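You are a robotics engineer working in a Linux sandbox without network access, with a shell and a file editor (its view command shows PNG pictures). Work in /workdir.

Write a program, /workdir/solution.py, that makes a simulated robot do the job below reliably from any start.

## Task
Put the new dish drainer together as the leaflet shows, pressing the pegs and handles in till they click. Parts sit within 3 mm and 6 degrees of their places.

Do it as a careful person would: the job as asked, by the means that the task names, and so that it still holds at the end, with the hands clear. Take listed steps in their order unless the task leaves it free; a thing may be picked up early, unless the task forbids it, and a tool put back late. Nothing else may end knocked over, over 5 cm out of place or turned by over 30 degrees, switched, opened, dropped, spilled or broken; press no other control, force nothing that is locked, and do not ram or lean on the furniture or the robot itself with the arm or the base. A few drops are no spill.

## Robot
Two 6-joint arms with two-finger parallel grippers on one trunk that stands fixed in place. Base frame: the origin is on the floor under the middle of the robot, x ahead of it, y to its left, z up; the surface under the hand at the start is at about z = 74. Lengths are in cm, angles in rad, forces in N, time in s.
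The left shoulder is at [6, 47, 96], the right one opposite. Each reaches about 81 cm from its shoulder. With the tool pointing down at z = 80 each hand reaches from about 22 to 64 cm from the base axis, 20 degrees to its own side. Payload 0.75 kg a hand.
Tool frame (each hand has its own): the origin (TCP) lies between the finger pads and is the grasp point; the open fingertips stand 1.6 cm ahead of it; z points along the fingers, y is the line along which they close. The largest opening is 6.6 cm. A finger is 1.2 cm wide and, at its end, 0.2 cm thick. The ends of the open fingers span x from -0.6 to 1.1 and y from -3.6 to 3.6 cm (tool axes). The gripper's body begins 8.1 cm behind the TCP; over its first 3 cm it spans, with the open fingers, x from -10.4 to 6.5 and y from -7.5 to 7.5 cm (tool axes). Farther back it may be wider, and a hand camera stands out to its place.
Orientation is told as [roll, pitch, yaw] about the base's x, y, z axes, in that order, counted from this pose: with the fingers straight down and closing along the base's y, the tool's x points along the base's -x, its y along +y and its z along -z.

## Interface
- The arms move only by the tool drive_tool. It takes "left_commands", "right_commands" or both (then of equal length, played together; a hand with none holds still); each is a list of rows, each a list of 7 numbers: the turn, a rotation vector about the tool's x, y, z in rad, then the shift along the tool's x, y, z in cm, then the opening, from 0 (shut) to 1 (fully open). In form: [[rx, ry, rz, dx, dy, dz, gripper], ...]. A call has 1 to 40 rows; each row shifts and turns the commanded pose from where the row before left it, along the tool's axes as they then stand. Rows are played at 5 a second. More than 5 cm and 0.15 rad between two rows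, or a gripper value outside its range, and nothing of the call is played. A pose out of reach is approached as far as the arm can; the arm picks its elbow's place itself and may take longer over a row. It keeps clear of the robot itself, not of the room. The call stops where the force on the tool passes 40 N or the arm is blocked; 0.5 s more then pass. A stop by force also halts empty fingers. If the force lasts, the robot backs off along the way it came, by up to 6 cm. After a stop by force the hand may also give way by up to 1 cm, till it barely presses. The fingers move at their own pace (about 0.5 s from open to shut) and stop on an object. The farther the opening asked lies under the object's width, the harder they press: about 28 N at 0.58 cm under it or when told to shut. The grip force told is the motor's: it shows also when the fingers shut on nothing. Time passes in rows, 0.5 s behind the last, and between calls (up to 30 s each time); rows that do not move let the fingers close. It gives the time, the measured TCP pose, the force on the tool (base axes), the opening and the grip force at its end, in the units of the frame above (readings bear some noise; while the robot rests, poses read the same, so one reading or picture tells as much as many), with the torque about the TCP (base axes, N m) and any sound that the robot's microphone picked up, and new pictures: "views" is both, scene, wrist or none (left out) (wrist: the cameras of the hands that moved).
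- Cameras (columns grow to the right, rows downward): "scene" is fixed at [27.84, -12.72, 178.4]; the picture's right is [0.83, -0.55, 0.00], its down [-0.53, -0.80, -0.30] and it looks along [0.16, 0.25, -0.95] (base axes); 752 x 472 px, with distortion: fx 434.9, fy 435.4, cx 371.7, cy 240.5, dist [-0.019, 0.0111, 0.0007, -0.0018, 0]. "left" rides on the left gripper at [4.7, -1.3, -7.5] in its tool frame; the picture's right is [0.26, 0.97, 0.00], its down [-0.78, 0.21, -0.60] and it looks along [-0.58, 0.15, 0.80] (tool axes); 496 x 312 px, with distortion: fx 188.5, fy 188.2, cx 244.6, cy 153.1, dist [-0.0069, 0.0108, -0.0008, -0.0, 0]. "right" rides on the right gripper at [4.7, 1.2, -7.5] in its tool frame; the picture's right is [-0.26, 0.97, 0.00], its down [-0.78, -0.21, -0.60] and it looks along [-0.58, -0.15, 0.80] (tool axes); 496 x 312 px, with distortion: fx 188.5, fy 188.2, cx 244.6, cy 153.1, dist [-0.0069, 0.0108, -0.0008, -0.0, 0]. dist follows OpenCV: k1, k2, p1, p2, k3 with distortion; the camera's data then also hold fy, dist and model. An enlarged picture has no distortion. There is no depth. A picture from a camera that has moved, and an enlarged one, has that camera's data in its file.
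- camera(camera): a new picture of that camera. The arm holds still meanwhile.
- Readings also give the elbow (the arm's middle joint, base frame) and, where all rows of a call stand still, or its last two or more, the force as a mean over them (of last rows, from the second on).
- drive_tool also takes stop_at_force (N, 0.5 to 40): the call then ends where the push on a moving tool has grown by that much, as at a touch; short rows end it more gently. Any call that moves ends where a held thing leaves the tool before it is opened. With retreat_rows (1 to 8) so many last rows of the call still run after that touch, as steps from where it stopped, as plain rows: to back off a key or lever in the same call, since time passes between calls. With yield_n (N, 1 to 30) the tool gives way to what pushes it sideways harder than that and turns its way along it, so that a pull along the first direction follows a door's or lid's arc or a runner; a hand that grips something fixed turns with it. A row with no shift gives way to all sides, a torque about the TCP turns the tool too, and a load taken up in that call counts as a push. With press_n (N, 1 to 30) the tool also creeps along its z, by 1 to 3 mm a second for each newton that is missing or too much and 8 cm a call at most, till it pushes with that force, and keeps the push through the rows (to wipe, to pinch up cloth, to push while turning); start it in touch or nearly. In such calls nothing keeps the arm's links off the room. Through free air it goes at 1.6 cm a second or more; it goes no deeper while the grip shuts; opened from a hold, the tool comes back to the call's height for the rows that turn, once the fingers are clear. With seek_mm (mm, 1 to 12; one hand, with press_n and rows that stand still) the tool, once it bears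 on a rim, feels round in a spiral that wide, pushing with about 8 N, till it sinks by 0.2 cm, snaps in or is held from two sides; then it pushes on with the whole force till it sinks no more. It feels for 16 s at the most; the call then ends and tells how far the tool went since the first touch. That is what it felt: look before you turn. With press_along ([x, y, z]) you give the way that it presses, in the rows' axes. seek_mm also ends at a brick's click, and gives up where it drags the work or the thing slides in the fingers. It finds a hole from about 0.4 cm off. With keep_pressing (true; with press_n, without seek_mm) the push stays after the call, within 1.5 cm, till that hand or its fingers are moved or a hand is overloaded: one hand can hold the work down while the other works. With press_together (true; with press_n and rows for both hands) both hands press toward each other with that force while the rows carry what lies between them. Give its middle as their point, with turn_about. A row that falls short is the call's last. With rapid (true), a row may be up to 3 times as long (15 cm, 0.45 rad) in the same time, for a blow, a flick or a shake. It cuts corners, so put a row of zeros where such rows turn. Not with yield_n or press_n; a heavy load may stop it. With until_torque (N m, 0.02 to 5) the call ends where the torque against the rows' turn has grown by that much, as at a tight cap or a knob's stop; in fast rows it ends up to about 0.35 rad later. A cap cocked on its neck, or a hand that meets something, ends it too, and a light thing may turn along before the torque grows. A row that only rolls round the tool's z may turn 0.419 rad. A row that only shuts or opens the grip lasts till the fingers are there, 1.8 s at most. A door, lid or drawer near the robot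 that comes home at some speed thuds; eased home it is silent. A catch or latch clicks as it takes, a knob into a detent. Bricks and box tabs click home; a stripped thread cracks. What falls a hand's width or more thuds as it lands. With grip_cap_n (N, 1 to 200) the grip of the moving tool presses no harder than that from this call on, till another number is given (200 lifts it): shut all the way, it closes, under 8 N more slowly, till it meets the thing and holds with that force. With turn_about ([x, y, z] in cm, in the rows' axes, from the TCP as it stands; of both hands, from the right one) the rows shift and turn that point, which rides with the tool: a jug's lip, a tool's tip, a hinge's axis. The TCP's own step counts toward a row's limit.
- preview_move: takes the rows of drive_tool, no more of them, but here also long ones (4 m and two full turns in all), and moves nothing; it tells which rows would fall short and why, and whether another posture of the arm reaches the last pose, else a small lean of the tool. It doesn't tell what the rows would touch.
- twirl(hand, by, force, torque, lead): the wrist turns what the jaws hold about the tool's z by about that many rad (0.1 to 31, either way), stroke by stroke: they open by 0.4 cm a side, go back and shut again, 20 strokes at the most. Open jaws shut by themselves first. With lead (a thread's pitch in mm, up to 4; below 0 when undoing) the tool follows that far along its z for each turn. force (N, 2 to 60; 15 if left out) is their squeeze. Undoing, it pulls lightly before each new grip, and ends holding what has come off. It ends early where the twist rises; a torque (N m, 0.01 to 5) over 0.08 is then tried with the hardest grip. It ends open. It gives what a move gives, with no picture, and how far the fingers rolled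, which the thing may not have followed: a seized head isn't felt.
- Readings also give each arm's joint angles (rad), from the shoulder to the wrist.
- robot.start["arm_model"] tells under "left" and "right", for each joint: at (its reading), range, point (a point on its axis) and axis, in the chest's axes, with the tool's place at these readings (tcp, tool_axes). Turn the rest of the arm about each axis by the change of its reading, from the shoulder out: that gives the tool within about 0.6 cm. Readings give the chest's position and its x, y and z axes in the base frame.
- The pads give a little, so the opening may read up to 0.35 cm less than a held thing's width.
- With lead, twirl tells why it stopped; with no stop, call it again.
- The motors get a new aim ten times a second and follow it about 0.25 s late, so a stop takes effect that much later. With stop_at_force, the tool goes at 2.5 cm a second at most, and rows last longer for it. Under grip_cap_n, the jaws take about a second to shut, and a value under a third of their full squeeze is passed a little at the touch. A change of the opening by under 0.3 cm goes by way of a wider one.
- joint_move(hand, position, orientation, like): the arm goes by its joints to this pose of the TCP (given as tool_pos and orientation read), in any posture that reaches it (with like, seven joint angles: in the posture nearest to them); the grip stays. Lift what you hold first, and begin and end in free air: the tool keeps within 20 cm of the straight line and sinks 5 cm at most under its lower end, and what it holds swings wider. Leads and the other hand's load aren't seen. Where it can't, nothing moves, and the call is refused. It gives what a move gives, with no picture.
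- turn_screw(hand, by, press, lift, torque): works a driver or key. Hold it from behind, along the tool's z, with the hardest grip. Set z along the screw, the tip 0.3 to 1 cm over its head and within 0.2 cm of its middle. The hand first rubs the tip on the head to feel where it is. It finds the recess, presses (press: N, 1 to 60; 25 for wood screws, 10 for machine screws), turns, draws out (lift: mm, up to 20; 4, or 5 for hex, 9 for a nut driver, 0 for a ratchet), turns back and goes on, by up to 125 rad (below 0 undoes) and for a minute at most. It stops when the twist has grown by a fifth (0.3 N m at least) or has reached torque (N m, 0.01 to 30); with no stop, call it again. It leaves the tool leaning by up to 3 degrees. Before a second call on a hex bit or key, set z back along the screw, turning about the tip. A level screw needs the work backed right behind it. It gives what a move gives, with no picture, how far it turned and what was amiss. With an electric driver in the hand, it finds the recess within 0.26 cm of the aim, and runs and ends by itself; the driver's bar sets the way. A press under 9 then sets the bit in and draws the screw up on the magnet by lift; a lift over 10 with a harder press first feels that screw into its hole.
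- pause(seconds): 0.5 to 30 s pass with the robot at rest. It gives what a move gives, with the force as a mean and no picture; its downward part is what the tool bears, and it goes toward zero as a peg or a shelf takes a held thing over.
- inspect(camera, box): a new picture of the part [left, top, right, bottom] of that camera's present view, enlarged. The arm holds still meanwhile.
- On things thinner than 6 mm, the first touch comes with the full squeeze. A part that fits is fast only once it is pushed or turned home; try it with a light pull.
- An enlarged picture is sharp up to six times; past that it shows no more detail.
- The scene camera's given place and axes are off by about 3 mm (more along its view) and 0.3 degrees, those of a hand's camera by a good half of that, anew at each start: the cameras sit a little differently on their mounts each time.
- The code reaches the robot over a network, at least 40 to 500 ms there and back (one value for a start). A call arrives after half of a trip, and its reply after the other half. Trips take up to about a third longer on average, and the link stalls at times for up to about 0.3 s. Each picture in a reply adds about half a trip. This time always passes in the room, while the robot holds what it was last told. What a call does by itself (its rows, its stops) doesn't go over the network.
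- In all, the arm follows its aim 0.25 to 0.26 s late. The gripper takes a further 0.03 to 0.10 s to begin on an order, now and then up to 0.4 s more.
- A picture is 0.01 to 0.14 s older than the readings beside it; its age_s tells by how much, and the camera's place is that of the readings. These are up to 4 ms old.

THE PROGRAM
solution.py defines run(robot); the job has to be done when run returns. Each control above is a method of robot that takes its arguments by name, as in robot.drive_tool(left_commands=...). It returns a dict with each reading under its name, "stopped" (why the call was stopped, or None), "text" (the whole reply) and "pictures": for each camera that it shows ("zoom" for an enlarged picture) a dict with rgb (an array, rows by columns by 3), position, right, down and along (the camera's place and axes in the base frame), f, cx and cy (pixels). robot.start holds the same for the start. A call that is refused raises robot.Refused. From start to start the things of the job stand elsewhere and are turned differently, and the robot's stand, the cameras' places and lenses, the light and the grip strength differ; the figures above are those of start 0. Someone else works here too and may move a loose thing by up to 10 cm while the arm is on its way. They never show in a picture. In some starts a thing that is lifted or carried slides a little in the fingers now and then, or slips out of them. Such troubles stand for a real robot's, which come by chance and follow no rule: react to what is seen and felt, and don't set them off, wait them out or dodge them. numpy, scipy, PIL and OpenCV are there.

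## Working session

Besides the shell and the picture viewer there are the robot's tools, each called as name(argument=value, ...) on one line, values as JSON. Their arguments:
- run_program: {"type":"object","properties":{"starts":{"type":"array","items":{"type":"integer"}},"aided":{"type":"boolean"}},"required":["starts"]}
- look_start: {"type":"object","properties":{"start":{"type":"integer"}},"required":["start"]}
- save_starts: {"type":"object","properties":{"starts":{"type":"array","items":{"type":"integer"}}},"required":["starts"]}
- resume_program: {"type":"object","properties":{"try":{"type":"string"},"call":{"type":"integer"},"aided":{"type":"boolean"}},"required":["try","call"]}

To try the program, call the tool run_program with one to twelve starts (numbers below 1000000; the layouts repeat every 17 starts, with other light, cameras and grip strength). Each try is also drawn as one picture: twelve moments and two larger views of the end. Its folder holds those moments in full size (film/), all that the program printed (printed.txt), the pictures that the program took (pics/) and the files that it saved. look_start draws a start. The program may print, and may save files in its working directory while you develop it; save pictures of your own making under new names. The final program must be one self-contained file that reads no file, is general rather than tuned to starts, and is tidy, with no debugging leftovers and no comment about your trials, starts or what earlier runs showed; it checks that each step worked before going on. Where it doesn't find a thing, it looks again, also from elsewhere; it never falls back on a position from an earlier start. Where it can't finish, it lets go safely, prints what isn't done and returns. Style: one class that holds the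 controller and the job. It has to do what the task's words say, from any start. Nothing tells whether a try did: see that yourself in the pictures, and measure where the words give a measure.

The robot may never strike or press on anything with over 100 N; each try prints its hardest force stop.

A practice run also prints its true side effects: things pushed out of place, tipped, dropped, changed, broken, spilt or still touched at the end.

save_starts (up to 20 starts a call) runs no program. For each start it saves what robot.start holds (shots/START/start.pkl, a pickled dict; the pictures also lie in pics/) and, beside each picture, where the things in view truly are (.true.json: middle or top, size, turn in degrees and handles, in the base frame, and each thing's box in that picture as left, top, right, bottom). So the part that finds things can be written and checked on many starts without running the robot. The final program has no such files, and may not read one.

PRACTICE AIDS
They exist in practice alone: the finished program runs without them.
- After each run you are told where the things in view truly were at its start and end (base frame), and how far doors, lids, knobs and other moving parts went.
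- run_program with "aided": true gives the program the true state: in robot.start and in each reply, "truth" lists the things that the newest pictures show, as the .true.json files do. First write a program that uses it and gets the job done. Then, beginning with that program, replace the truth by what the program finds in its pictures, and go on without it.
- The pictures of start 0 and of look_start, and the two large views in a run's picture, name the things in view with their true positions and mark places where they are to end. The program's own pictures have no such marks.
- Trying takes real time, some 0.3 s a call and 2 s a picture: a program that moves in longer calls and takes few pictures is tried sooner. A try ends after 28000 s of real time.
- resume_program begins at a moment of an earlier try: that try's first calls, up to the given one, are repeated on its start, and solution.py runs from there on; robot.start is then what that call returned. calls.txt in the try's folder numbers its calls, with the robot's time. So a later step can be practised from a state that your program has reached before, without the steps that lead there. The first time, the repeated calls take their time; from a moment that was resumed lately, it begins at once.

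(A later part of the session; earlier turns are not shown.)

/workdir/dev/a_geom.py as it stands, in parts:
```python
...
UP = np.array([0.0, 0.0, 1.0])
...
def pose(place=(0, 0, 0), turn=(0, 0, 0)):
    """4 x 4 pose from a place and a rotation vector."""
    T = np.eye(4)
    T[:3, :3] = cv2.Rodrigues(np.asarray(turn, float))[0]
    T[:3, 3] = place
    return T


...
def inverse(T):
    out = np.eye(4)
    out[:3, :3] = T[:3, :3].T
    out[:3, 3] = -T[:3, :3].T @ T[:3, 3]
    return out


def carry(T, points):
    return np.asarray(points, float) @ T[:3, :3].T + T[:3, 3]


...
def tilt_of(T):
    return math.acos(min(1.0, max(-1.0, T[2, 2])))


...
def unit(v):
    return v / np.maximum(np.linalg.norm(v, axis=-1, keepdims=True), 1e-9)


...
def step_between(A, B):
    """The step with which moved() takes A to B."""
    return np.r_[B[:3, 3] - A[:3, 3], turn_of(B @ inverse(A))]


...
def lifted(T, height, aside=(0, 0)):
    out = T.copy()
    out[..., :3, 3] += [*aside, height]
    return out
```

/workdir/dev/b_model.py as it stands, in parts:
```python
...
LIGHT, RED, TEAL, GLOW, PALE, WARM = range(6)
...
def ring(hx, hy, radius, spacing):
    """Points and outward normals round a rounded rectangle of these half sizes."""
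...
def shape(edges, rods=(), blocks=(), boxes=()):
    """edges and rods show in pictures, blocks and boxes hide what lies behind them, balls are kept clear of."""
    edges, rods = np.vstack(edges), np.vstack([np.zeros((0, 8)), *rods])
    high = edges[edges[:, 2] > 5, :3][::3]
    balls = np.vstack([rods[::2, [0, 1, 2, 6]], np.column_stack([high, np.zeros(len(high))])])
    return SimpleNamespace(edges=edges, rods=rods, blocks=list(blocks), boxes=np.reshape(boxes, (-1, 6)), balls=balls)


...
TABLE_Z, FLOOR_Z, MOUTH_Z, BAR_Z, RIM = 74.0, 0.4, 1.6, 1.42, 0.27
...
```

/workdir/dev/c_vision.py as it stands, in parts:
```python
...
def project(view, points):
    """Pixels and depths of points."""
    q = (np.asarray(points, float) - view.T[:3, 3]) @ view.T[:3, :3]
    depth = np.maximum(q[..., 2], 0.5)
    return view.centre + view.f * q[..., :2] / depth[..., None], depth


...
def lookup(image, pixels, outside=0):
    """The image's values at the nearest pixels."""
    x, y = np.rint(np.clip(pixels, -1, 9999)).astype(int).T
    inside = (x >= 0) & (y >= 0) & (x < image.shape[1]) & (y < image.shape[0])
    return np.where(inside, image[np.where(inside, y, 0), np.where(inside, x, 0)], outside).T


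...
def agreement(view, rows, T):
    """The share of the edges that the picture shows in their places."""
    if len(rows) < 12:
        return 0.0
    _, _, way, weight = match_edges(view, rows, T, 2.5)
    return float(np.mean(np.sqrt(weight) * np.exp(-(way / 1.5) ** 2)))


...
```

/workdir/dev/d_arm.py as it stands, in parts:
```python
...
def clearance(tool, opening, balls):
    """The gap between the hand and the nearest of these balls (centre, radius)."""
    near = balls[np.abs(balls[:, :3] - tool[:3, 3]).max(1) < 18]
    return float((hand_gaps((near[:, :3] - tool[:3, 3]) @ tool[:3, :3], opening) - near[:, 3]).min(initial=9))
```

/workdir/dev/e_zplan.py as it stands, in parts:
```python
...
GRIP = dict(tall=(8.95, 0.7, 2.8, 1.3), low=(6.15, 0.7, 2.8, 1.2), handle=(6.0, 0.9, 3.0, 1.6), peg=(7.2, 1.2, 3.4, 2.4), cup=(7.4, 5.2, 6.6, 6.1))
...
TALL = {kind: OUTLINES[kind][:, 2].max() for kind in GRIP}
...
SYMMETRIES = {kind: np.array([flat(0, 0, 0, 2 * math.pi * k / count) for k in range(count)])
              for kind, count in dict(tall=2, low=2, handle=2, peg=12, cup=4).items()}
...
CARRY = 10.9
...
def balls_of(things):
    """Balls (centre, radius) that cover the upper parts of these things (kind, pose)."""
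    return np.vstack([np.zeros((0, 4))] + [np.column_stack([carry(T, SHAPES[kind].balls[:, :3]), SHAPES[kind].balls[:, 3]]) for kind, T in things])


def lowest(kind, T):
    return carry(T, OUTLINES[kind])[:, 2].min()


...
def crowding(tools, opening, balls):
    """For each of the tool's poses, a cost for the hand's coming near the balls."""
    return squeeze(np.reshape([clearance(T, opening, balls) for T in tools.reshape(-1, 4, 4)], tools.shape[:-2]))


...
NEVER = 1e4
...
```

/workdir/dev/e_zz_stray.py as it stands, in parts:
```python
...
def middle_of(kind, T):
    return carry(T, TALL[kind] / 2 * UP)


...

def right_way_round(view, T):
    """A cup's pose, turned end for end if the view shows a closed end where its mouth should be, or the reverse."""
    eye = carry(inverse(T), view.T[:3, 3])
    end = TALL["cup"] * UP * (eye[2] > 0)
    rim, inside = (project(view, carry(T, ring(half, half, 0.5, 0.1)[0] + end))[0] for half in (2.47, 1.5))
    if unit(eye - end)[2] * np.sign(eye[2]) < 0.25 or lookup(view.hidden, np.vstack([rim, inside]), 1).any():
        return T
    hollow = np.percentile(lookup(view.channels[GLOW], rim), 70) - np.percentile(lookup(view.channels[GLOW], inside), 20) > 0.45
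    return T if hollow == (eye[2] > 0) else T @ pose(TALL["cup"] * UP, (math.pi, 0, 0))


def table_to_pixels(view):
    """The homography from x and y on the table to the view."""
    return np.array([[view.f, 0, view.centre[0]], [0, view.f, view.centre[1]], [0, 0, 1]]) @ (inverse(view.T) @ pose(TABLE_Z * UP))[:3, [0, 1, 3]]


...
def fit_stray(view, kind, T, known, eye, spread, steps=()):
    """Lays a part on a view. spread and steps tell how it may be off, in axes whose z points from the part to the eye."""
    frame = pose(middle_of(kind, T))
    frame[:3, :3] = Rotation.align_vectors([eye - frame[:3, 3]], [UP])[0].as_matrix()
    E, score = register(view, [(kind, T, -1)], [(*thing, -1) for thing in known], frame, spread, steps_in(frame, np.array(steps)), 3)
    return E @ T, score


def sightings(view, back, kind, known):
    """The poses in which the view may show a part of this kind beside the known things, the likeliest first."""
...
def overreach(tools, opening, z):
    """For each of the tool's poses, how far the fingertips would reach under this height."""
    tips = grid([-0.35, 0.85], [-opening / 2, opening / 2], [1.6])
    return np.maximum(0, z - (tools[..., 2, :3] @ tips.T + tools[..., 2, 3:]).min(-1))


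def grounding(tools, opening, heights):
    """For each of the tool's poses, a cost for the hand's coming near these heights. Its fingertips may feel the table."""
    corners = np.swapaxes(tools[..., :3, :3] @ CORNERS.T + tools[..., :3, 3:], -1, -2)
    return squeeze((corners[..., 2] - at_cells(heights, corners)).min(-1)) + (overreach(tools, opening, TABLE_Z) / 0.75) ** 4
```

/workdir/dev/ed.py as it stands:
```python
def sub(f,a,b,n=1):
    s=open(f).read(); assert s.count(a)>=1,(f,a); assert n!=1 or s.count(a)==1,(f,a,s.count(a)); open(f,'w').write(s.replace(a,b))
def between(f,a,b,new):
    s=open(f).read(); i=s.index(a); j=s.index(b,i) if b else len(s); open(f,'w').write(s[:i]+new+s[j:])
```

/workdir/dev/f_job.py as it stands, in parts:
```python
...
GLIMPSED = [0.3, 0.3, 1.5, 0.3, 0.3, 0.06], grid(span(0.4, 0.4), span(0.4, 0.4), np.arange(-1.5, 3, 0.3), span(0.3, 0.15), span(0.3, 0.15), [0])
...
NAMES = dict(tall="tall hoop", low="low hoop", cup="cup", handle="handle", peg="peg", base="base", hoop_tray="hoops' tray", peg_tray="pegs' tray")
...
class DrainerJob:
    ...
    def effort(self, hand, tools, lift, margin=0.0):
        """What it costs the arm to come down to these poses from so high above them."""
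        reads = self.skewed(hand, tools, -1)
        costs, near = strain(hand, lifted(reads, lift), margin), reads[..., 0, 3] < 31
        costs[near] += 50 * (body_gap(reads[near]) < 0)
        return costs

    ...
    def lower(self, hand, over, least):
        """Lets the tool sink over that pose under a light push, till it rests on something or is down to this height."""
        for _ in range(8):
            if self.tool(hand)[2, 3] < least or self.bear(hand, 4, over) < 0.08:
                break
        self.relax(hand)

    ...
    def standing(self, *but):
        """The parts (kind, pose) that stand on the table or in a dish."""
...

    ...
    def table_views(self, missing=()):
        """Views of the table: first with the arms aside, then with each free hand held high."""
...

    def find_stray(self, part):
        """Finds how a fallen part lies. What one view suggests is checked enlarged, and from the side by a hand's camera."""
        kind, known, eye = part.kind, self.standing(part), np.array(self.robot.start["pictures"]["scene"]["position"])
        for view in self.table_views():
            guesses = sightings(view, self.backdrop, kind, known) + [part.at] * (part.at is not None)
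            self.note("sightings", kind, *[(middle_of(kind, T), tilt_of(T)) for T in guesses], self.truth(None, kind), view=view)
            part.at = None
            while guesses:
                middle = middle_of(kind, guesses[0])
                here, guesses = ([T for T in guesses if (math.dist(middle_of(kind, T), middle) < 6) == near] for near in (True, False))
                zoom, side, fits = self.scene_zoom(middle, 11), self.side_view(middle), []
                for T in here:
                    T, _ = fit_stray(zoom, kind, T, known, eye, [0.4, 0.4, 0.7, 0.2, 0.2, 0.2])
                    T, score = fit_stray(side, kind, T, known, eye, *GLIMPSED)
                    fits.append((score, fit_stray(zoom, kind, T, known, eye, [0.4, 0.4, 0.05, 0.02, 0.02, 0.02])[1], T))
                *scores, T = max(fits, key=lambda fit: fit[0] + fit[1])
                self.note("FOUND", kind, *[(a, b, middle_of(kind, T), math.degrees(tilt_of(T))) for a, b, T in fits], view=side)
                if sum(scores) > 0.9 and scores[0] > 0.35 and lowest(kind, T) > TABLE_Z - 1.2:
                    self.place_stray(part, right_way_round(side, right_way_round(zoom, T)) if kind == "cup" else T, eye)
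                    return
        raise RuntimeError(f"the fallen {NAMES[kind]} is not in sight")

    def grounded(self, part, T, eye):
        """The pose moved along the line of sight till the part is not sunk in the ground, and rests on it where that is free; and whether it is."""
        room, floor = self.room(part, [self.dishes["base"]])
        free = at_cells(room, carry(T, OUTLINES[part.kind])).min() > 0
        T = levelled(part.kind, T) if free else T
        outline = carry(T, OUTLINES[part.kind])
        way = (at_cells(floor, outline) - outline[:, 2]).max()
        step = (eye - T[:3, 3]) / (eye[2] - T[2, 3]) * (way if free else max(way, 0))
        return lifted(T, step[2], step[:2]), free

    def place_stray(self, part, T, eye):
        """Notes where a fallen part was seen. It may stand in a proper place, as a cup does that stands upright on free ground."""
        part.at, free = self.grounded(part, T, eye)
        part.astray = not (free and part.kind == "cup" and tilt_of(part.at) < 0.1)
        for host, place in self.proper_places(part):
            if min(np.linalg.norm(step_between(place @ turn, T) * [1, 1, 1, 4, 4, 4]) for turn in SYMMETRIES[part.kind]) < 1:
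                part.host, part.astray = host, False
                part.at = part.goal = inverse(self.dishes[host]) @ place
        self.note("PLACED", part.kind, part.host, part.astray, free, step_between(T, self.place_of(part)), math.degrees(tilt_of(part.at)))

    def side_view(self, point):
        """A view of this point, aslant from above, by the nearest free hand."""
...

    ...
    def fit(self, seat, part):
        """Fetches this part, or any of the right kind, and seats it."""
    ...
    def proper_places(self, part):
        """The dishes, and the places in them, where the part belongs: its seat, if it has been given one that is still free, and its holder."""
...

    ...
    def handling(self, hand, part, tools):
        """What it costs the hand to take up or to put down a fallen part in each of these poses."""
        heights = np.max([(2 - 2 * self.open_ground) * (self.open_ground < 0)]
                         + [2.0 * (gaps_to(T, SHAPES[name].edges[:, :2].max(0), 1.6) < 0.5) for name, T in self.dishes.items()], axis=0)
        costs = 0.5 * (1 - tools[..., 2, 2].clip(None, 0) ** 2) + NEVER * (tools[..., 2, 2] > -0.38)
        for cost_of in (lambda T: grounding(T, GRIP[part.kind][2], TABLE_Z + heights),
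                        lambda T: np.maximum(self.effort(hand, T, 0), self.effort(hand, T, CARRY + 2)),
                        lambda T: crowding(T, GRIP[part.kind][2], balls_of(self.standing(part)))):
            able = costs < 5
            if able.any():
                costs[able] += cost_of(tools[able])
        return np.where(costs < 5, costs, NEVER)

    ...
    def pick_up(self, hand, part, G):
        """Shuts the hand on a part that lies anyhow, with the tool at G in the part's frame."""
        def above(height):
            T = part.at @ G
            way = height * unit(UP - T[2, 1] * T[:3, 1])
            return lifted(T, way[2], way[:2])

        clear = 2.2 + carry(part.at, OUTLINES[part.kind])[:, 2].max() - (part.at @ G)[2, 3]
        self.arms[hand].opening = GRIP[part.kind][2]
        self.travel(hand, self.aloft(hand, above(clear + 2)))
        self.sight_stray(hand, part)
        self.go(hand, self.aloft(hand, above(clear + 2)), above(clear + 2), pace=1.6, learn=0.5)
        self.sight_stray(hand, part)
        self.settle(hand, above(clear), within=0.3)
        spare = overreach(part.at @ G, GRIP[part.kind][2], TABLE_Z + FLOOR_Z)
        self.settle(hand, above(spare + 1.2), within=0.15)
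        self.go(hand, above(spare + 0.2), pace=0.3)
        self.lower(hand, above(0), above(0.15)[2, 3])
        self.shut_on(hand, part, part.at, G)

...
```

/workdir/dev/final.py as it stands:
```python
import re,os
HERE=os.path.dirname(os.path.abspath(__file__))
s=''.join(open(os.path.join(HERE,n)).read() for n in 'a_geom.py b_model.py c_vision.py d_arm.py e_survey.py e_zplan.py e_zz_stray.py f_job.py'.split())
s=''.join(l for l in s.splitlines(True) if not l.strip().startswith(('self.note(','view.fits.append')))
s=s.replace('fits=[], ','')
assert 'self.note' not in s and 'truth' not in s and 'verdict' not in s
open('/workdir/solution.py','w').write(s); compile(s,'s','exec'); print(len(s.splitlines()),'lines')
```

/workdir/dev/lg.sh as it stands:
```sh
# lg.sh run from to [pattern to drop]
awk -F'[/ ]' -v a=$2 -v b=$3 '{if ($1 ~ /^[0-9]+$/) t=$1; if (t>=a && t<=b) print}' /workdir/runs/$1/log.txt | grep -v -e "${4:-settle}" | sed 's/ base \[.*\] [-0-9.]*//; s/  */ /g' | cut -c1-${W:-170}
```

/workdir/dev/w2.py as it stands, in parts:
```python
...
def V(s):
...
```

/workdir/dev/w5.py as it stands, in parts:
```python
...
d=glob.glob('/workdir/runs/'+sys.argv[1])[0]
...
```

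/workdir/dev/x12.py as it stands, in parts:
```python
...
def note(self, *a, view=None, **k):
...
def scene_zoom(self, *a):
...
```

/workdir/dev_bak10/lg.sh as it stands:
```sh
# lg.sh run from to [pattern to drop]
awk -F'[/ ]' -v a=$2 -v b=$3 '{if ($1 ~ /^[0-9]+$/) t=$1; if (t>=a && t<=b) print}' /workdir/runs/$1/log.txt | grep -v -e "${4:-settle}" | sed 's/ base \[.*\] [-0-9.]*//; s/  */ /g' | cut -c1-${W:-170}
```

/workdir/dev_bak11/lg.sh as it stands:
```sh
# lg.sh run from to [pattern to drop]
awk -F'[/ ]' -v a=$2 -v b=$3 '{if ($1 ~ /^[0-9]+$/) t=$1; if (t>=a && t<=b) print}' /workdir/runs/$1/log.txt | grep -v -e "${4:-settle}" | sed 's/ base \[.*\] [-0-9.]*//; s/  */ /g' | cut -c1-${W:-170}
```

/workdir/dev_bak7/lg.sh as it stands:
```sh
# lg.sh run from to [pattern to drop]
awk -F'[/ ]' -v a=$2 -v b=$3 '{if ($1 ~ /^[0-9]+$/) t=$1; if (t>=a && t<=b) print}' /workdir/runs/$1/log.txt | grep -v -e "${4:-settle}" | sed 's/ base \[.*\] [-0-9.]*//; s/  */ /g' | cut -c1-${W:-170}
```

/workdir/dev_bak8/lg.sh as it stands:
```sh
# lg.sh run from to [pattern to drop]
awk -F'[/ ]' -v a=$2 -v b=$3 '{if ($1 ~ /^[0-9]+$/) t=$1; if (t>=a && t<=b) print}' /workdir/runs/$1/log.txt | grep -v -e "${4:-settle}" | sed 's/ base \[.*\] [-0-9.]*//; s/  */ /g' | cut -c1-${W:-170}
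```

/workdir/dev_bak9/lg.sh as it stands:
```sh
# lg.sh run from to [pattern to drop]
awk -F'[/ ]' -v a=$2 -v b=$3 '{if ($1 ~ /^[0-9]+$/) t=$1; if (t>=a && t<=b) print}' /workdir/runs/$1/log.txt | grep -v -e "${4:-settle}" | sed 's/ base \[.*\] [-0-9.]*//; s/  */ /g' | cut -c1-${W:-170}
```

```bash
cd /workdir; python dev/w5.py '039*113' peg 0; grep -h -E "FOUND" runs/03[89]*/log.txt | python -c "
import sys,re
for l in sys.stdin:
    m=re.findall(r'\((\d\.\d\d) (\d\.\d\d) \[([^\]]*)\]',l)
    if not m: continue
    a,b,p=max(m,key=lambda x:float(x[0])+float(x[1]))
    if 0.75<float(a)+float(b)<1.3: print(l.split()[0],l.split()[2],a,b,p)
"; grep -n "def crowding" -B32 -A14 dev/*.py | grep -v b_model_param | cut -c1-200 | head -80
```

```text
[[ -0.     0.53  -0.85  41.92]
 [  0.     0.85   0.53 -17.36]
 [  1.    -0.    -0.    75.73]
 [  0.     0.     0.     1.  ]] [40.86 -4.08] -49.96706876508397 23.25
[('low', array([45.81, -3.45])), ('tall', array([36.49,  7.65])), ('low', array([43.95, -1.23])), ('tall', array([40.22,  3.21])), ('low', array([42.08,  0.99])), ('tall', array([38.35,  5.43])), ('handle', array([31.08,  7.55])), ('handle', array([ 50.64, -15.72])), ('peg', array([28.4 , -0.45])), ('peg', array([33.03, -5.96])), ('peg', array([ 37.66, -11.47])), ('cup', array([52.48, -6.73])), ('cup', array([ 47.12, -11.23]))]
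left [0.5 0.5 0.5 0.5 0.5]
left onward [10000.5 10000.6 10000.9 10001.5 10002.8 10001.  10001.  10001.  10001.  10001.  10001.  10001.  10001.  10001.  10001.  10001.  10001.  10001.  10001.  10001.  10001.  10001.  10001.  10001.
 10001.  10001.  10001.  10001.  10001.  10001.  10001.  10001.  10001. ]
picks [10000. 10000. 10000. 10000. 10000. 10000. 10000. 10000. 10000. 10000. 10000. 10000. 10000. 10000. 10000. 10000. 10000. 10000. 10000. 10000. 10000. 10000. 10000. 10000. 10000. 10000. 10000. 10000.
 10000. 10000. 10000. 10000. 10000.]
ground [ 97.4 119.3 105.7  73.7  47.9   0.    0.    0.    0.    0.    0.    0.    0.7   1.6  30.9   0.    0.    0.    0.    0.    0.    0.    0.    0.    0.7   1.6  30.9  30.9   1.6   0.    0.    0.    0. ]
effort [200.5  29.   11.3   3.4   0.3  25.6  25.8   0.5   1.4   1.1   1.3   1.    0.6   0.1   0.  229.5 209.7  25.1  25.2  11.7   5.1   0.6   0.7   5.    5.5   2.4   1.9 822.6 769.  249.1 225.2  51.7  45. ]
crowd [22.  27.4 21.9  0.   0.1  0.   0.   0.   0.   0.   0.   0.1  0.1  0.2  0.2  0.   0.   0.   0.   0.   0.   0.   0.   0.   0.   0.   0.   0.   0.   0.   0.   0.   0. ]
right onward [    0.5     0.6     0.9     1.5     2.8     4.      4.      4.      4.      2.4     2.4     2.3     2.3     2.2     2.2     4.1     4.1     4.      4.      4.      4.      3.      2.4     2.3
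     2.3     2.2     2.2 10001.      4.3     4.1     4.1     4.      4. ]
picks [10000. 10000. 10000. 10000. 10000. 10000. 10000. 10000. 10000. 10000. 10000. 10000. 10000. 10000. 10000. 10000. 10000. 10000. 10000. 10000. 10000. 10000. 10000. 10000. 10000. 10000. 10000. 10000.
 10000. 10000. 10000. 10000. 10000.]
ground [ 97.4 119.3 105.7  73.7  47.9   0.    0.    0.    0.    0.    0.    0.    0.7   1.6  30.9   0.    0.    0.    0.    0.    0.    0.    0.    0.    0.7   1.6  30.9  30.9   1.6   0.    0.    0.    0. ]
effort [4.3 0.4 0.1 0.  0.  0.  0.  0.  0.  0.  0.  0.  0.  0.  0.  0.  0.  0.  0.  0.  0.  0.  0.  0.  0.  0.  0.  0.  0.  0.  0.  0.  0. ]
crowd [22.  27.4 21.9  0.   0.1  0.   0.   0.   0.   0.   0.   0.1  0.1  0.2  0.2  0.   0.   0.   0.   0.   0.   0.   0.   0.   0.   0.   0.   0.   0.   0.   0.   0.   0. ]
413/192 low 0.64 0.54 37.6   4.82 79.  
688/305 cup 0.61 0.46  43.69 -24.41  78.93
1361/584 peg 0.42 0.39 31.45 -6.63 76.46
1421/607 peg 0.44 0.37 30.52 -6.42 75.29
1445/613 peg 0.42 0.42 38.98 13.67 75.44
1490/630 peg 0.65 0.50 30.29 10.38 73.56
1528/637 peg 0.39 0.39 30.89 -6.64 75.27
1540/642 peg 0.68 0.52 30.38 10.24 73.35
1577/649 peg 0.40 0.37 31.45 -6.96 75.3 
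1589/654 peg 0.65 0.54 30.27 10.24 73.57
1625/661 peg 0.38 0.38 30.85 -6.61 75.29
1637/666 peg 0.42 0.41 30.34 10.25 75.93
1657/673 peg 0.39 0.38 30.5  -6.41 75.27
1696/686 peg 0.39 0.39 31.89 -7.22 75.3 
1720/692 peg 0.45 0.37 39.2  13.61 75.63
1779/708 peg 0.42 0.38 31.31 -6.88 75.28
1876/742 peg 0.40 0.37 30.79 -6.59 75.29
1900/748 peg 0.44 0.39 39.2  13.62 75.64
1938/764 peg 0.44 0.38 31.33 -6.55 76.45
1952/770 peg 0.41 0.40 31.   -6.7  75.29
1998/787 peg 0.39 0.39 30.52 -6.42 75.28
2022/793 peg 0.42 0.38 38.8  13.84 75.26
2054/808 peg 0.47 0.42 34.81 -8.98 75.45
2133/835 peg 0.47 0.42 38.76 13.84 75.19
2160/846 peg 0.42 0.34 29.28 -5.71 75.34
2178/852 peg 0.64 0.40 27.46  6.37 75.48
1034/479 handle 0.65 0.64  49.81 -19.38  77.3 
1252/571 cup 0.72 0.57 44.34 11.91 79.22
1910/853 peg 0.59 0.43 35.94 -1.71 75.43
1953/860 peg 0.72 0.58 35.87 -1.89 75.78
446/179 low 0.73 0.50 38.38  6.92 75.87
727/316 handle 0.59 0.70  43.86 -48.15  74.12
800/341 handle 0.57 0.72  44.36 -48.32  74.04
1466/622 peg 0.46 0.41 54.54 10.78 77.6 
1507/634 peg 0.76 0.23 19.21 16.17 80.58
1552/641 peg 0.63 0.24 19.18 15.88 80.78
1561/645 peg 0.61 0.22 55.04 11.02 78.02
1774/700 peg 0.50 0.31 55.01 11.19 78.09
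1782/704 peg 0.57 0.20 18.76 14.67 81.8 
1800/709 peg 0.64 0.12 32.83 36.85 79.11
1830/717 peg 0.70 0.16 19.38 16.99 80.07
1887/730 peg 0.73 0.19 19.37 16.26 80.1 
1095/538 handle 0.66 0.39 34.26 11.6  76.82
dev/e_zplan.py-22-    poses = [SYMMETRIES[kind] @ pose((0 if kind == "peg" else -2.4 * lean, 0, GRIP[kind][0]), (roll, 0, 0))
dev/e_zplan.py-23-             @ pose(turn=(0, -lean, 0)) @ TOOL_DOWN @ pose(-PINCH) for lean, roll in styles]
dev/e_zplan.py-24-    return np.array(poses), 0.5 * styles[:, 0] + 12 * styles[:, 0] ** 4 + np.abs(styles[:, 1])
dev/e_zplan.py-25-
dev/e_zplan.py-26-
dev/e_zplan.py-27-GRASPS = {kind: grasps(kind) for kind in GRIP}
dev/e_zplan.py-28-
dev/e_zplan.py-29-# The base is moved by a grip across its rim and the wall of an empty socket: place, turn and width of such grips.
dev/e_zplan.py-30-RIM_GRIPS = [(x, -8.875, 0, 5.25) for x in (-10.8, -3.6, 3.6, 10.8)] + [(x, 0, QUARTER, 2.8) for x in (-15.6, 15.6)] + [(9.5, 10.665, 0, 1.67)]
dev/e_zplan.py-31-# For each way to hold the base: the tool's pose in the base's frame, the width and the lean.
dev/e_zplan.py-32-HOLDS = [(flat(x, y, 0.75, turn + flip) @ pose((0, 0, 0.6 * lean), (0, -lean, 0)) @ TOOL_DOWN @ pose((-0.25, 0, -1.6)), width, lean)
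dev/e_zplan.py-33-         for x, y, turn, width in RIM_GRIPS for flip in (0, math.pi) for lean in (0, 0.35)]
dev/e_zplan.py-34-
dev/e_zplan.py-35-
dev/e_zplan.py-36-def seat_pose(seat):
dev/e_zplan.py-37-    _, x, y, turn = seat
dev/e_zplan.py-38-    return flat(x, y, FLOOR_Z, turn)
dev/e_zplan.py-39-
dev/e_zplan.py-40-
dev/e_zplan.py-41-def balls_of(things):
dev/e_zplan.py-42-    """Balls (centre, radius) that cover the upper parts of these things (kind, pose)."""
dev/e_zplan.py-43-    return np.vstack([np.zeros((0, 4))] + [np.column_stack([carry(T, SHAPES[kind].balls[:, :3]), SHAPES[kind].balls[:, 3]]) for kind, T in things])
dev/e_zplan.py-44-
dev/e_zplan.py-45-
dev/e_zplan.py-46-def lowest(kind, T):
dev/e_zplan.py-47-    return carry(T, OUTLINES[kind])[:, 2].min()
dev/e_zplan.py-48-
dev/e_zplan.py-49-
dev/e_zplan.py-50-def squeeze(gaps):
dev/e_zplan.py-51-    return (np.maximum(1.2 - gaps, 0) / 0.9) ** 2 + 20 * (gaps < 0)
dev/e_zplan.py-52-
dev/e_zplan.py-53-
dev/e_zplan.py:54:def crowding(tools, opening, balls):
dev/e_zplan.py-55-    """For each of the tool's poses, a cost for the hand's coming near the balls."""
dev/e_zplan.py-56-    return squeeze(np.reshape([clearance(T, opening, balls) for T in tools.reshape(-1, 4, 4)], tools.shape[:-2]))
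dev/e_zplan.py-57-
dev/e_zplan.py-58-
dev/e_zplan.py-59-# ---------------------------------------------------------------- where the base should stand
dev/e_zplan.py-60-
dev/e_zplan.py-61-SHIFT_STEP, TURN_STEP, TURNS = 1.25, math.pi / 24, 48
dev/e_zplan.py-62-NEVER = 1e4
dev/e_zplan.py-63-
dev/e_zplan.py-64-
dev/e_zplan.py-65-def over_table(poses, points):
dev/e_zplan.py-66-    """Where points of a level frame lie (pose, point, x and y) at each of its poses."""
dev/e_zplan.py-67-    return np.tensordot(poses[:, :2, [0, 1, 3]], np.column_stack([points[:, :2], np.ones(len(points))]), (2, 1)).transpose(0, 2, 1)
dev/e_zplan.py-68-
```

```bash
cd /workdir; cat >> dev/w5.py <<'E'
    if h=='right':
        g=grounding(tools,GRIP[p.kind][2],TABLE_Z+heights); c=crowding(tools,GRIP[p.kind][2],balls_of(j.standing(p))); e=np.maximum(j.effort(h,tools,0),j.effort(h,tools,CARRY+2))
        cl=np.reshape([clearance(T,GRIP[p.kind][2],balls_of(j.standing(p))) for T in tools.reshape(-1,4,4)],tools.shape[:-2])
        tot=g+e-cl.clip(None,1)*5+100*(tools[...,2,2]>-0.38)
        for k in np.argsort(tot.ravel())[:10]:
            i=np.unravel_index(k,tot.shape); print(i,g[i].round(1),e[i].round(1),cl[i].round(2),tools[i][:3,2])
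E
python dev/w5.py '039*113' peg 0 | tail -10; grep -n "def clearance" -B16 -A14 dev/d_arm.py dev/e_zplan.py | cut -c1-220; grep -n "^GRIP\|^SYMM\|^PINCH\|^CARRY\|^TALL" dev/[a-e]_*.py
```

```text
(np.int64(31), np.int64(2)) 0.0 4.3 0.43 [ 0.27  0.42 -0.87]
(np.int64(32), np.int64(2)) 0.0 5.0 0.43 [ 0.27  0.42 -0.87]
(np.int64(30), np.int64(2)) 0.6 5.4 0.61 [-0.13  0.61 -0.78]
(np.int64(16), np.int64(2)) 0.6 5.6 0.2 [-0.13  0.61 -0.78]
(np.int64(32), np.int64(3)) 0.0 0.0 -1.12 [ 0. -0. -1.]
(np.int64(31), np.int64(3)) 0.0 0.0 -1.12 [ 0. -0. -1.]
(np.int64(8), np.int64(3)) 0.0 0.0 -1.18 [ 0.25 -0.16 -0.96]
(np.int64(7), np.int64(3)) 0.0 0.0 -1.18 [ 0.25 -0.16 -0.96]
(np.int64(6), np.int64(4)) 0.1 0.0 -1.29 [-0.27 -0.42 -0.87]
(np.int64(9), np.int64(3)) 0.0 0.0 -1.44 [ 0.39 -0.25 -0.89]
dev/d_arm.py-103-    for pair in zip(joints, joints[1:]):
dev/d_arm.py-104-        paint_hull(view.hidden, project(view, np.vstack([np.add(centre, radius * circle) for centre, radius in pair]))[0])
dev/d_arm.py-105-
dev/d_arm.py-106-
dev/d_arm.py-107-def hand_gaps(points, opening):
dev/d_arm.py-108-    """How far points (tool axes) lie outside the fingers, their roots, their rail, the camera and the gripper's body."""
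dev/d_arm.py-109-    x, y, z = np.moveaxis(points, -1, 0)
dev/d_arm.py-110-    out, back, wide = np.abs(y) - opening / 2, 1.6 - z, np.abs(x - 0.25)
dev/d_arm.py-111-    pieces = [(-back, -out, 0.93 * (out - 0.2 - 0.39 * back), 0.95 * (wide - 0.6 - 0.34 * back), wide - 2.7, out - 4.4),
dev/d_arm.py-112-              (z + 4.1, wide - 2.7, -out, out - 4.4),
dev/d_arm.py-113-              (z + 6.5, wide - 3.0, np.abs(y) - 7.5),
dev/d_arm.py-114-              (z + 6.4, np.abs(x - 4.7) - 2.0, np.abs(y) - 3.4),
dev/d_arm.py-115-              (z + 8.1, x - 6.5, -10.4 - x, np.abs(y) - 7.5)]
dev/d_arm.py-116-    return np.array([np.max(piece, axis=0) for piece in pieces])
dev/d_arm.py-117-
dev/d_arm.py-118-
dev/d_arm.py:119:def clearance(tool, opening, balls):
dev/d_arm.py-120-    """The gap between the hand and the nearest of these balls (centre, radius)."""
dev/d_arm.py-121-    near = balls[np.abs(balls[:, :3] - tool[:3, 3]).max(1) < 18]
dev/d_arm.py-122-    return float((hand_gaps((near[:, :3] - tool[:3, 3]) @ tool[:3, :3], opening) - near[:, 3]).min(initial=9))
dev/d_arm.py-123-
dev/d_arm.py-124-
dev/e_zplan.py:6:GRIP = dict(tall=(8.95, 0.7, 2.8, 1.3), low=(6.15, 0.7, 2.8, 1.2), handle=(6.0, 0.9, 3.0, 1.6), peg=(7.2, 1.2, 3.4, 2.4), cup=(7.4, 5.2, 6.6, 6.1))
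dev/e_zplan.py:8:TALL = {kind: OUTLINES[kind][:, 2].max() for kind in GRIP}
dev/e_zplan.py:11:SYMMETRIES = {kind: np.array([flat(0, 0, 0, 2 * math.pi * k / count) for k in range(count)])
dev/e_zplan.py:14:PINCH = np.array([0.25, 0, 0.7])
dev/e_zplan.py:16:CARRY = 10.9
dev/e_zz_stray.py:138:PINCHES = {kind: pinches(kind) for kind in GRIP}
```

```bash
cd /workdir; W=170 sh dev/lg.sh 039_start112 515 556; W=170 sh dev/lg.sh 039_start112 679 826;  W=170 sh dev/lg.sh 039_start118 726 790
```

```text
516/231 hand base 0.53 [0.35 -0.82 -0.16 | -5.9 -0.2 8.1] #64
516/232 FOUND low (0.83 0.74 [44.8 55.92 73.92] 95.41) (0.61 0.35 [44.52 55.8 74.1 ] 36.50) (0.65 0.45 [42.08 53.48 77.65] 25.39) (0.68 0.35 [42.61 53.57 76.55] 14.30) (0
516/232 PLACED low None True True [-0.09 -0.36 0.39 | 5.1 -2.5 -0.0] 90.01 
516/232 RESCUE low left 4.20 80 22.93 
531/234 hand base 0.62 [0.24 -0.54 -0.15 | -4.9 -0.3 7.5] #66
531/235 stray 0.78 [-0.51 -0.05 -0.68 | 0.8 -1.4 -0.2] #67
536/237 hand base 0.52 [0.19 -0.59 -0.14 | -4.4 0.2 9.1] #68
536/238 stray 0.84 [-0.59 -0.17 -0.51 | -0.5 0.3 0.5] #69
551/245 grip 0.03 26.00 
553/246 TROUBLE the fingers missed the low hoop 
680/294 hand base 0.53 [0.41 -0.88 0.04 | -5.7 -0.1 8.1] #81
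680/295 FOUND low (0.87 0.76 [43.24 50.33 74.23] 95.20) (0.31 0.49 [42.74 49.29 76.46] 28.70) (0.57 0.02 [42.98 47.83 75.54] 2.53) (0.89 0.76 [43.37 50.39 73.82] 93.77) #
680/295 PLACED low None True True [-0.10 -0.35 0.57 | 3.8 2.6 0.0] 90.00 
680/295 RESCUE low left 2.75 34 36.67 
695/297 hand base 0.50 [0.32 0.18 0.04 | -6.5 -0.5 9.4] #83
695/298 stray 0.78 [-0.73 -0.34 -0.68 | 2.3 1.4 1.0] #84
700/300 hand base 0.54 [0.39 0.62 0.03 | -8.2 -1.6 11.9] #85
700/301 stray 0.76 [-0.27 -0.05 -0.53 | 0.4 1.8 0.1] #86
715/308 grip 0.65 33.40 
715/309 held 0.58 [0.12 0.10 0.25 | 1.4 -2.3 -0.6] 
719/311 held 0.40 [0.00 0.07 0.45 | 1.0 -0.0 -0.0] 
719/311 SET low 1.24 [37.5 56. 74. ] 0.00 54.51 
732/313 held 0.44 [0.00 -0.02 0.48 | 1.4 -0.0 -0.0] 
732/313 hand base 0.37 [2.09 -0.46 0.06 | -4.4 1.2 8.7] #87
753/321 stood [-0.00 -0.18 0.03 | -0.2 -0.8 -1.1] 
768/327 survey base 0.59 [38.54 0.02] -89.96 
768/327 survey hoop_tray 0.57 [53.81 31.17] 2.14 
768/327 survey peg_tray 0.73 [ 52.33 -32.1 ] 0.45 
768/328 survey cup 0.72 [ 44.46 -51.95 74. ] -0.26 
768/329 survey cup 0.56 [ 47.34 -36.62 74.4 ] -10.95 
768/329 view #88
768/330 sightings low ([40.5 54.01 74.93] 1.59) ([39.45 55.03 77.48] 0.29) ([39.72 54.25 76.93] 0.67) ([40.21 52.81 76.29] 1.03) ([37.63 55.87 77.08] 0.00) TRUE [40.3, 54
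784/333 hand base 0.55 [0.34 -1.05 -0.05 | -5.5 0.1 8.1] #90
784/334 FOUND low (0.90 0.76 [40.97 54.24 73.79] 91.40) (0.40 0.36 [39.77 55.77 76.6 ] 10.55) (0.38 0.10 [39.81 53.81 77.69] 55.13) (0.51 0.24 [40.3 53.97 74.1 ] 72.64) (
784/334 PLACED low None True True [-0.07 -0.43 0.73 | -2.5 1.0 -0.0] 90.00 
784/334 RESCUE low left 4.07 79 22.92 
801/336 hand base 0.57 [0.06 -0.45 -0.04 | -3.9 0.2 8.1] #92
801/337 stray 0.79 [-0.23 0.49 0.17 | -2.6 0.5 -0.3] #93
805/339 hand base 0.00 [0.06 -0.45 -0.04 | -3.9 0.2 8.1] #94
805/340 stray 0.79 [0.60 -0.15 0.38 | 0.8 2.0 -1.8] #95
823/348 grip 0.02 26.40 
824/349 TROUBLE the fingers missed the low hoop 
727/315 hand base 0.68 [-0.76 0.56 -0.02 | 0.8 -1.5 -2.3] #91
727/316 FOUND handle (0.59 0.70 [ 43.86 -48.15 74.12] 90.48) (0.59 0.70 [ 43.83 -48.14 74.18] 89.92) (0.25 0.23 [ 43.31 -48.87 74.52] 88.60) (0.40 0.25 [ 43.44 -48.48 74.
727/316 PLACED handle None True True [-0.12 0.14 0.49 | 1.2 3.5 -0.0] 90.00 
727/316 RESCUE handle right 2.77 53 36.67 
744/318 hand base 0.76 [-0.28 -0.14 -0.01 | 1.0 -0.1 -2.5] #93
744/319 stray 0.87 [-0.39 0.13 -0.43 | 3.3 -1.7 0.6] #94
749/321 hand base 0.64 [-0.32 -0.04 -0.00 | 0.4 0.1 -2.7] #95
749/322 stray 0.65 [-0.16 0.33 -0.38 | 2.4 -1.4 0.2] #96
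768/330 grip 0.84 32.40 
768/331 held 0.44 [0.11 0.04 -0.25 | -1.1 0.7 0.9] 
 TEXT 332 stopped in row 12 (right hand): the held thing left the tool; the commanded pose is now the measured one
772/332 TROUBLE the right arm was stopped: stopped in row 12 (right hand): the held thing left the tool; the commanded pose is now the measured one 
785/335 TROUBLE the handle has slipped out of the fingers 
785/336 survey base 0.59 [33.07 9.71] -36.21 
785/336 survey hoop_tray 0.66 [44.83 42.49] -3.85 
785/336 survey peg_tray 0.63 [ 45.18 -21.51] -0.13 
785/336 view #97
785/337 sightings handle ([ 43.96 -48.3 75.04] 1.66) ([ 43.56 -47.9 76.31] 1.13) ([ 43.63 -48.83 75.17] 1.60) ([ 43.8 -48.68 75. ] 1.94) TRUE [44.3, -48.7, 74.6] t91 [51.
```

```bash
cd /workdir/dev; python - <<'E'
from ed import *
f='f_job.py'; z='e_zz_stray.py'
between(z,'def right_way_round','def table_to_pixels','''def agreement(view, T):
    """Above zero if the end of a cup that the view shows is open or closed as this pose has it, else below. A closed end looks even."""
    eye = carry(inverse(T), view.T[:3, 3])
    end = TALL["cup"] * UP * (eye[2] > 0)
    rim, inside = (project(view, carry(T, np.vstack([ring(half, half, 0.5, 0.1)[0] for half in halves]) + end))[0] for halves in ([2.47], [1.8, 1.3, 0.8]))
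    if unit(eye - end)[2] * np.sign(eye[2]) < 0.18 or lookup(view.hidden, np.vstack([rim, inside]), 1).any():
        return 0
    glow, red = (np.percentile(lookup(view.channels[channel], inside), [10, 20, 90]) for channel in (GLOW, RED))
    unevenness = np.percentile(lookup(view.channels[GLOW], rim), 70) - glow[1] + np.ptp(glow) + np.ptp(red)
    return (unevenness - 0.82) * np.sign(eye[2])


''')
sub(z,"(overreach(tools, opening, TABLE_Z) / 0.75) ** 4","(overreach(tools, opening, TABLE_Z) / 0.68) ** 4")
between(f,'    def find_stray(self','    def grounded(self','''    def find_stray(self, part):
        """Finds how a fallen part lies. What a view suggests is checked, and so are its last place and its proper ones."""
        kind, known = part.kind, self.standing(part)
        hunches = [part.at] * (part.at is not None) + [lifted(place, 0.6) for _, place in self.proper_places(part)]
        part.at = None
        for view in self.table_views():
            guesses, hunches = sightings(view, self.backdrop, kind, known) + hunches, []
            self.note("sightings", kind, *[(middle_of(kind, T), tilt_of(T)) for T in guesses], self.truth(None, kind), view=view)
            while guesses:
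                middle = middle_of(kind, guesses[0])
                here, guesses = ([T for T in guesses if (math.dist(middle_of(kind, T), middle) < 6) == near] for near in (True, False))
                if middle[0] > self.edge - 3 and self.check_guesses(part, here, middle):
                    return
        raise RuntimeError(f"the fallen {NAMES[kind]} is not in sight")

    def check_guesses(self, part, guesses, middle):
        """Tells whether the part lies near one of these poses round that point, seen enlarged, and from the side by a hand's camera."""
        kind, known, zoom, side = part.kind, self.standing(part), self.scene_zoom(middle, 11), self.side_view(middle)
        eye, fits = zoom.T[:3, 3], []
        for T in guesses:
            T, _ = fit_stray(zoom, kind, T, known, eye, [0.4, 0.4, 0.7, 0.2, 0.2, 0.2])
            T, side_score = fit_stray(side, kind, T, known, eye, *GLIMPSED)
            from_above, score = fit_stray(zoom, kind, T, known, eye, [0.4, 0.4, 0.05, 0.02, 0.02, 0.02])
            fits.append(([side_score, score], T, from_above))
        scores, T, from_above = max(fits, key=lambda fit: sum(fit[0]))
        self.note("FOUND", kind, *[(*a, middle_of(kind, T), math.degrees(tilt_of(T))) for a, T, _ in fits], view=side)
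        if sum(scores) < 0.95 or min(scores) < 0.33 or lowest(kind, T) < TABLE_Z - 1.2:
            return False
        if kind == "cup" and agreement(zoom, from_above) + agreement(side, T) < 0:
            T = T @ pose(TALL[kind] * UP, (math.pi, 0, 0))
        self.place_stray(part, T, eye)
        return True

''')
sub(f,'''            if min(np.linalg.norm(step_between(place @ turn, T) * [1, 1, 1, 4, 4, 4]) for turn in SYMMETRIES[part.kind]) < 1:
''','''            weights = [1, 1, 0.5 if host == "base" else 1, 4, 4, 4 * (part.kind != "peg")]
            if min(np.linalg.norm(step_between(place @ turn, T) * weights) for turn in SYMMETRIES[part.kind]) < 1:
''')
sub(f,"            able = costs < 5\n","            able = costs < 8\n")
sub(f,"return np.where(costs < 5, costs, NEVER)","return np.where(costs < 8, costs, NEVER)")
sub(f,"self.lower(hand, above(0), above(0.15)[2, 3])","self.lower(hand, above(0), above(-0.6 if spare else 0.15)[2, 3])")
E
cd ..; python dev/final.py; python dev/lint.py; sh dev/mk.sh x12.py; cat >> dev/w8.py <<'E'
print([(n,round(float(sum(agreement(V(s),T) for s,T in pair)),2)) for n,pair in enumerate(D)])
E
python dev/w8.py | tail -1; sed -n 1,20p dev/e_zplan.py
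```

```text
2160 lines
unused globals {'_'}
unused methods {'__init__'}
unread attrs set()
unknown attrs set()
arity agreement 521
arity agreement 516
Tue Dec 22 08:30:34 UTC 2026
[(0, 1.12), (1, 1.3), (2, 0.0), (3, 0.66), (4, 0.0), (5, 1.85), (6, 1.09), (7, 1.13), (8, 1.11), (9, 1.08), (10, 1.1), (11, 0.87), (12, 0.09), (13, 0.09), (14, -0.69), (15, 0.25), (16, 0.0), (17, 2.08), (18, -0.04), (19, -0.55), (20, 1.22), (21, -0.44), (22, 1.2), (23, -0.34), (24, 1.13), (25, 1.35), (26, 0.18), (27, 0.2)]


# ---------------------------------------------------------------- grasps

# Per kind: height of the grip on the part, its width there, the opening to come with and the one to let go with.
GRIP = dict(tall=(8.95, 0.7, 2.8, 1.3), low=(6.15, 0.7, 2.8, 1.2), handle=(6.0, 0.9, 3.0, 1.6), peg=(7.2, 1.2, 3.4, 2.4), cup=(7.4, 5.2, 6.6, 6.1))
OUTLINES = {kind: np.vstack([SHAPES[kind].balls[:, :3], *SHAPES[kind].blocks]) for kind in GRIP}
TALL = {kind: OUTLINES[kind][:, 2].max() for kind in GRIP}
CLICKING, ARCHES = ("handle", "peg"), ("tall", "low", "handle")
# The turns after which a part looks the same.
SYMMETRIES = {kind: np.array([flat(0, 0, 0, 2 * math.pi * k / count) for k in range(count)])
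              for kind, count in dict(tall=2, low=2, handle=2, peg=12, cup=4).items()}
# The point between the pads, in the tool's axes, at which parts are gripped.
PINCH = np.array([0.25, 0, 0.7])
# Parts travel this far above their seats.
CARRY = 10.9


def grasps(kind):
    """Tool poses in the part's frame by style and turn, and a cost for each style. The tool leans with its camera's side down."""
```

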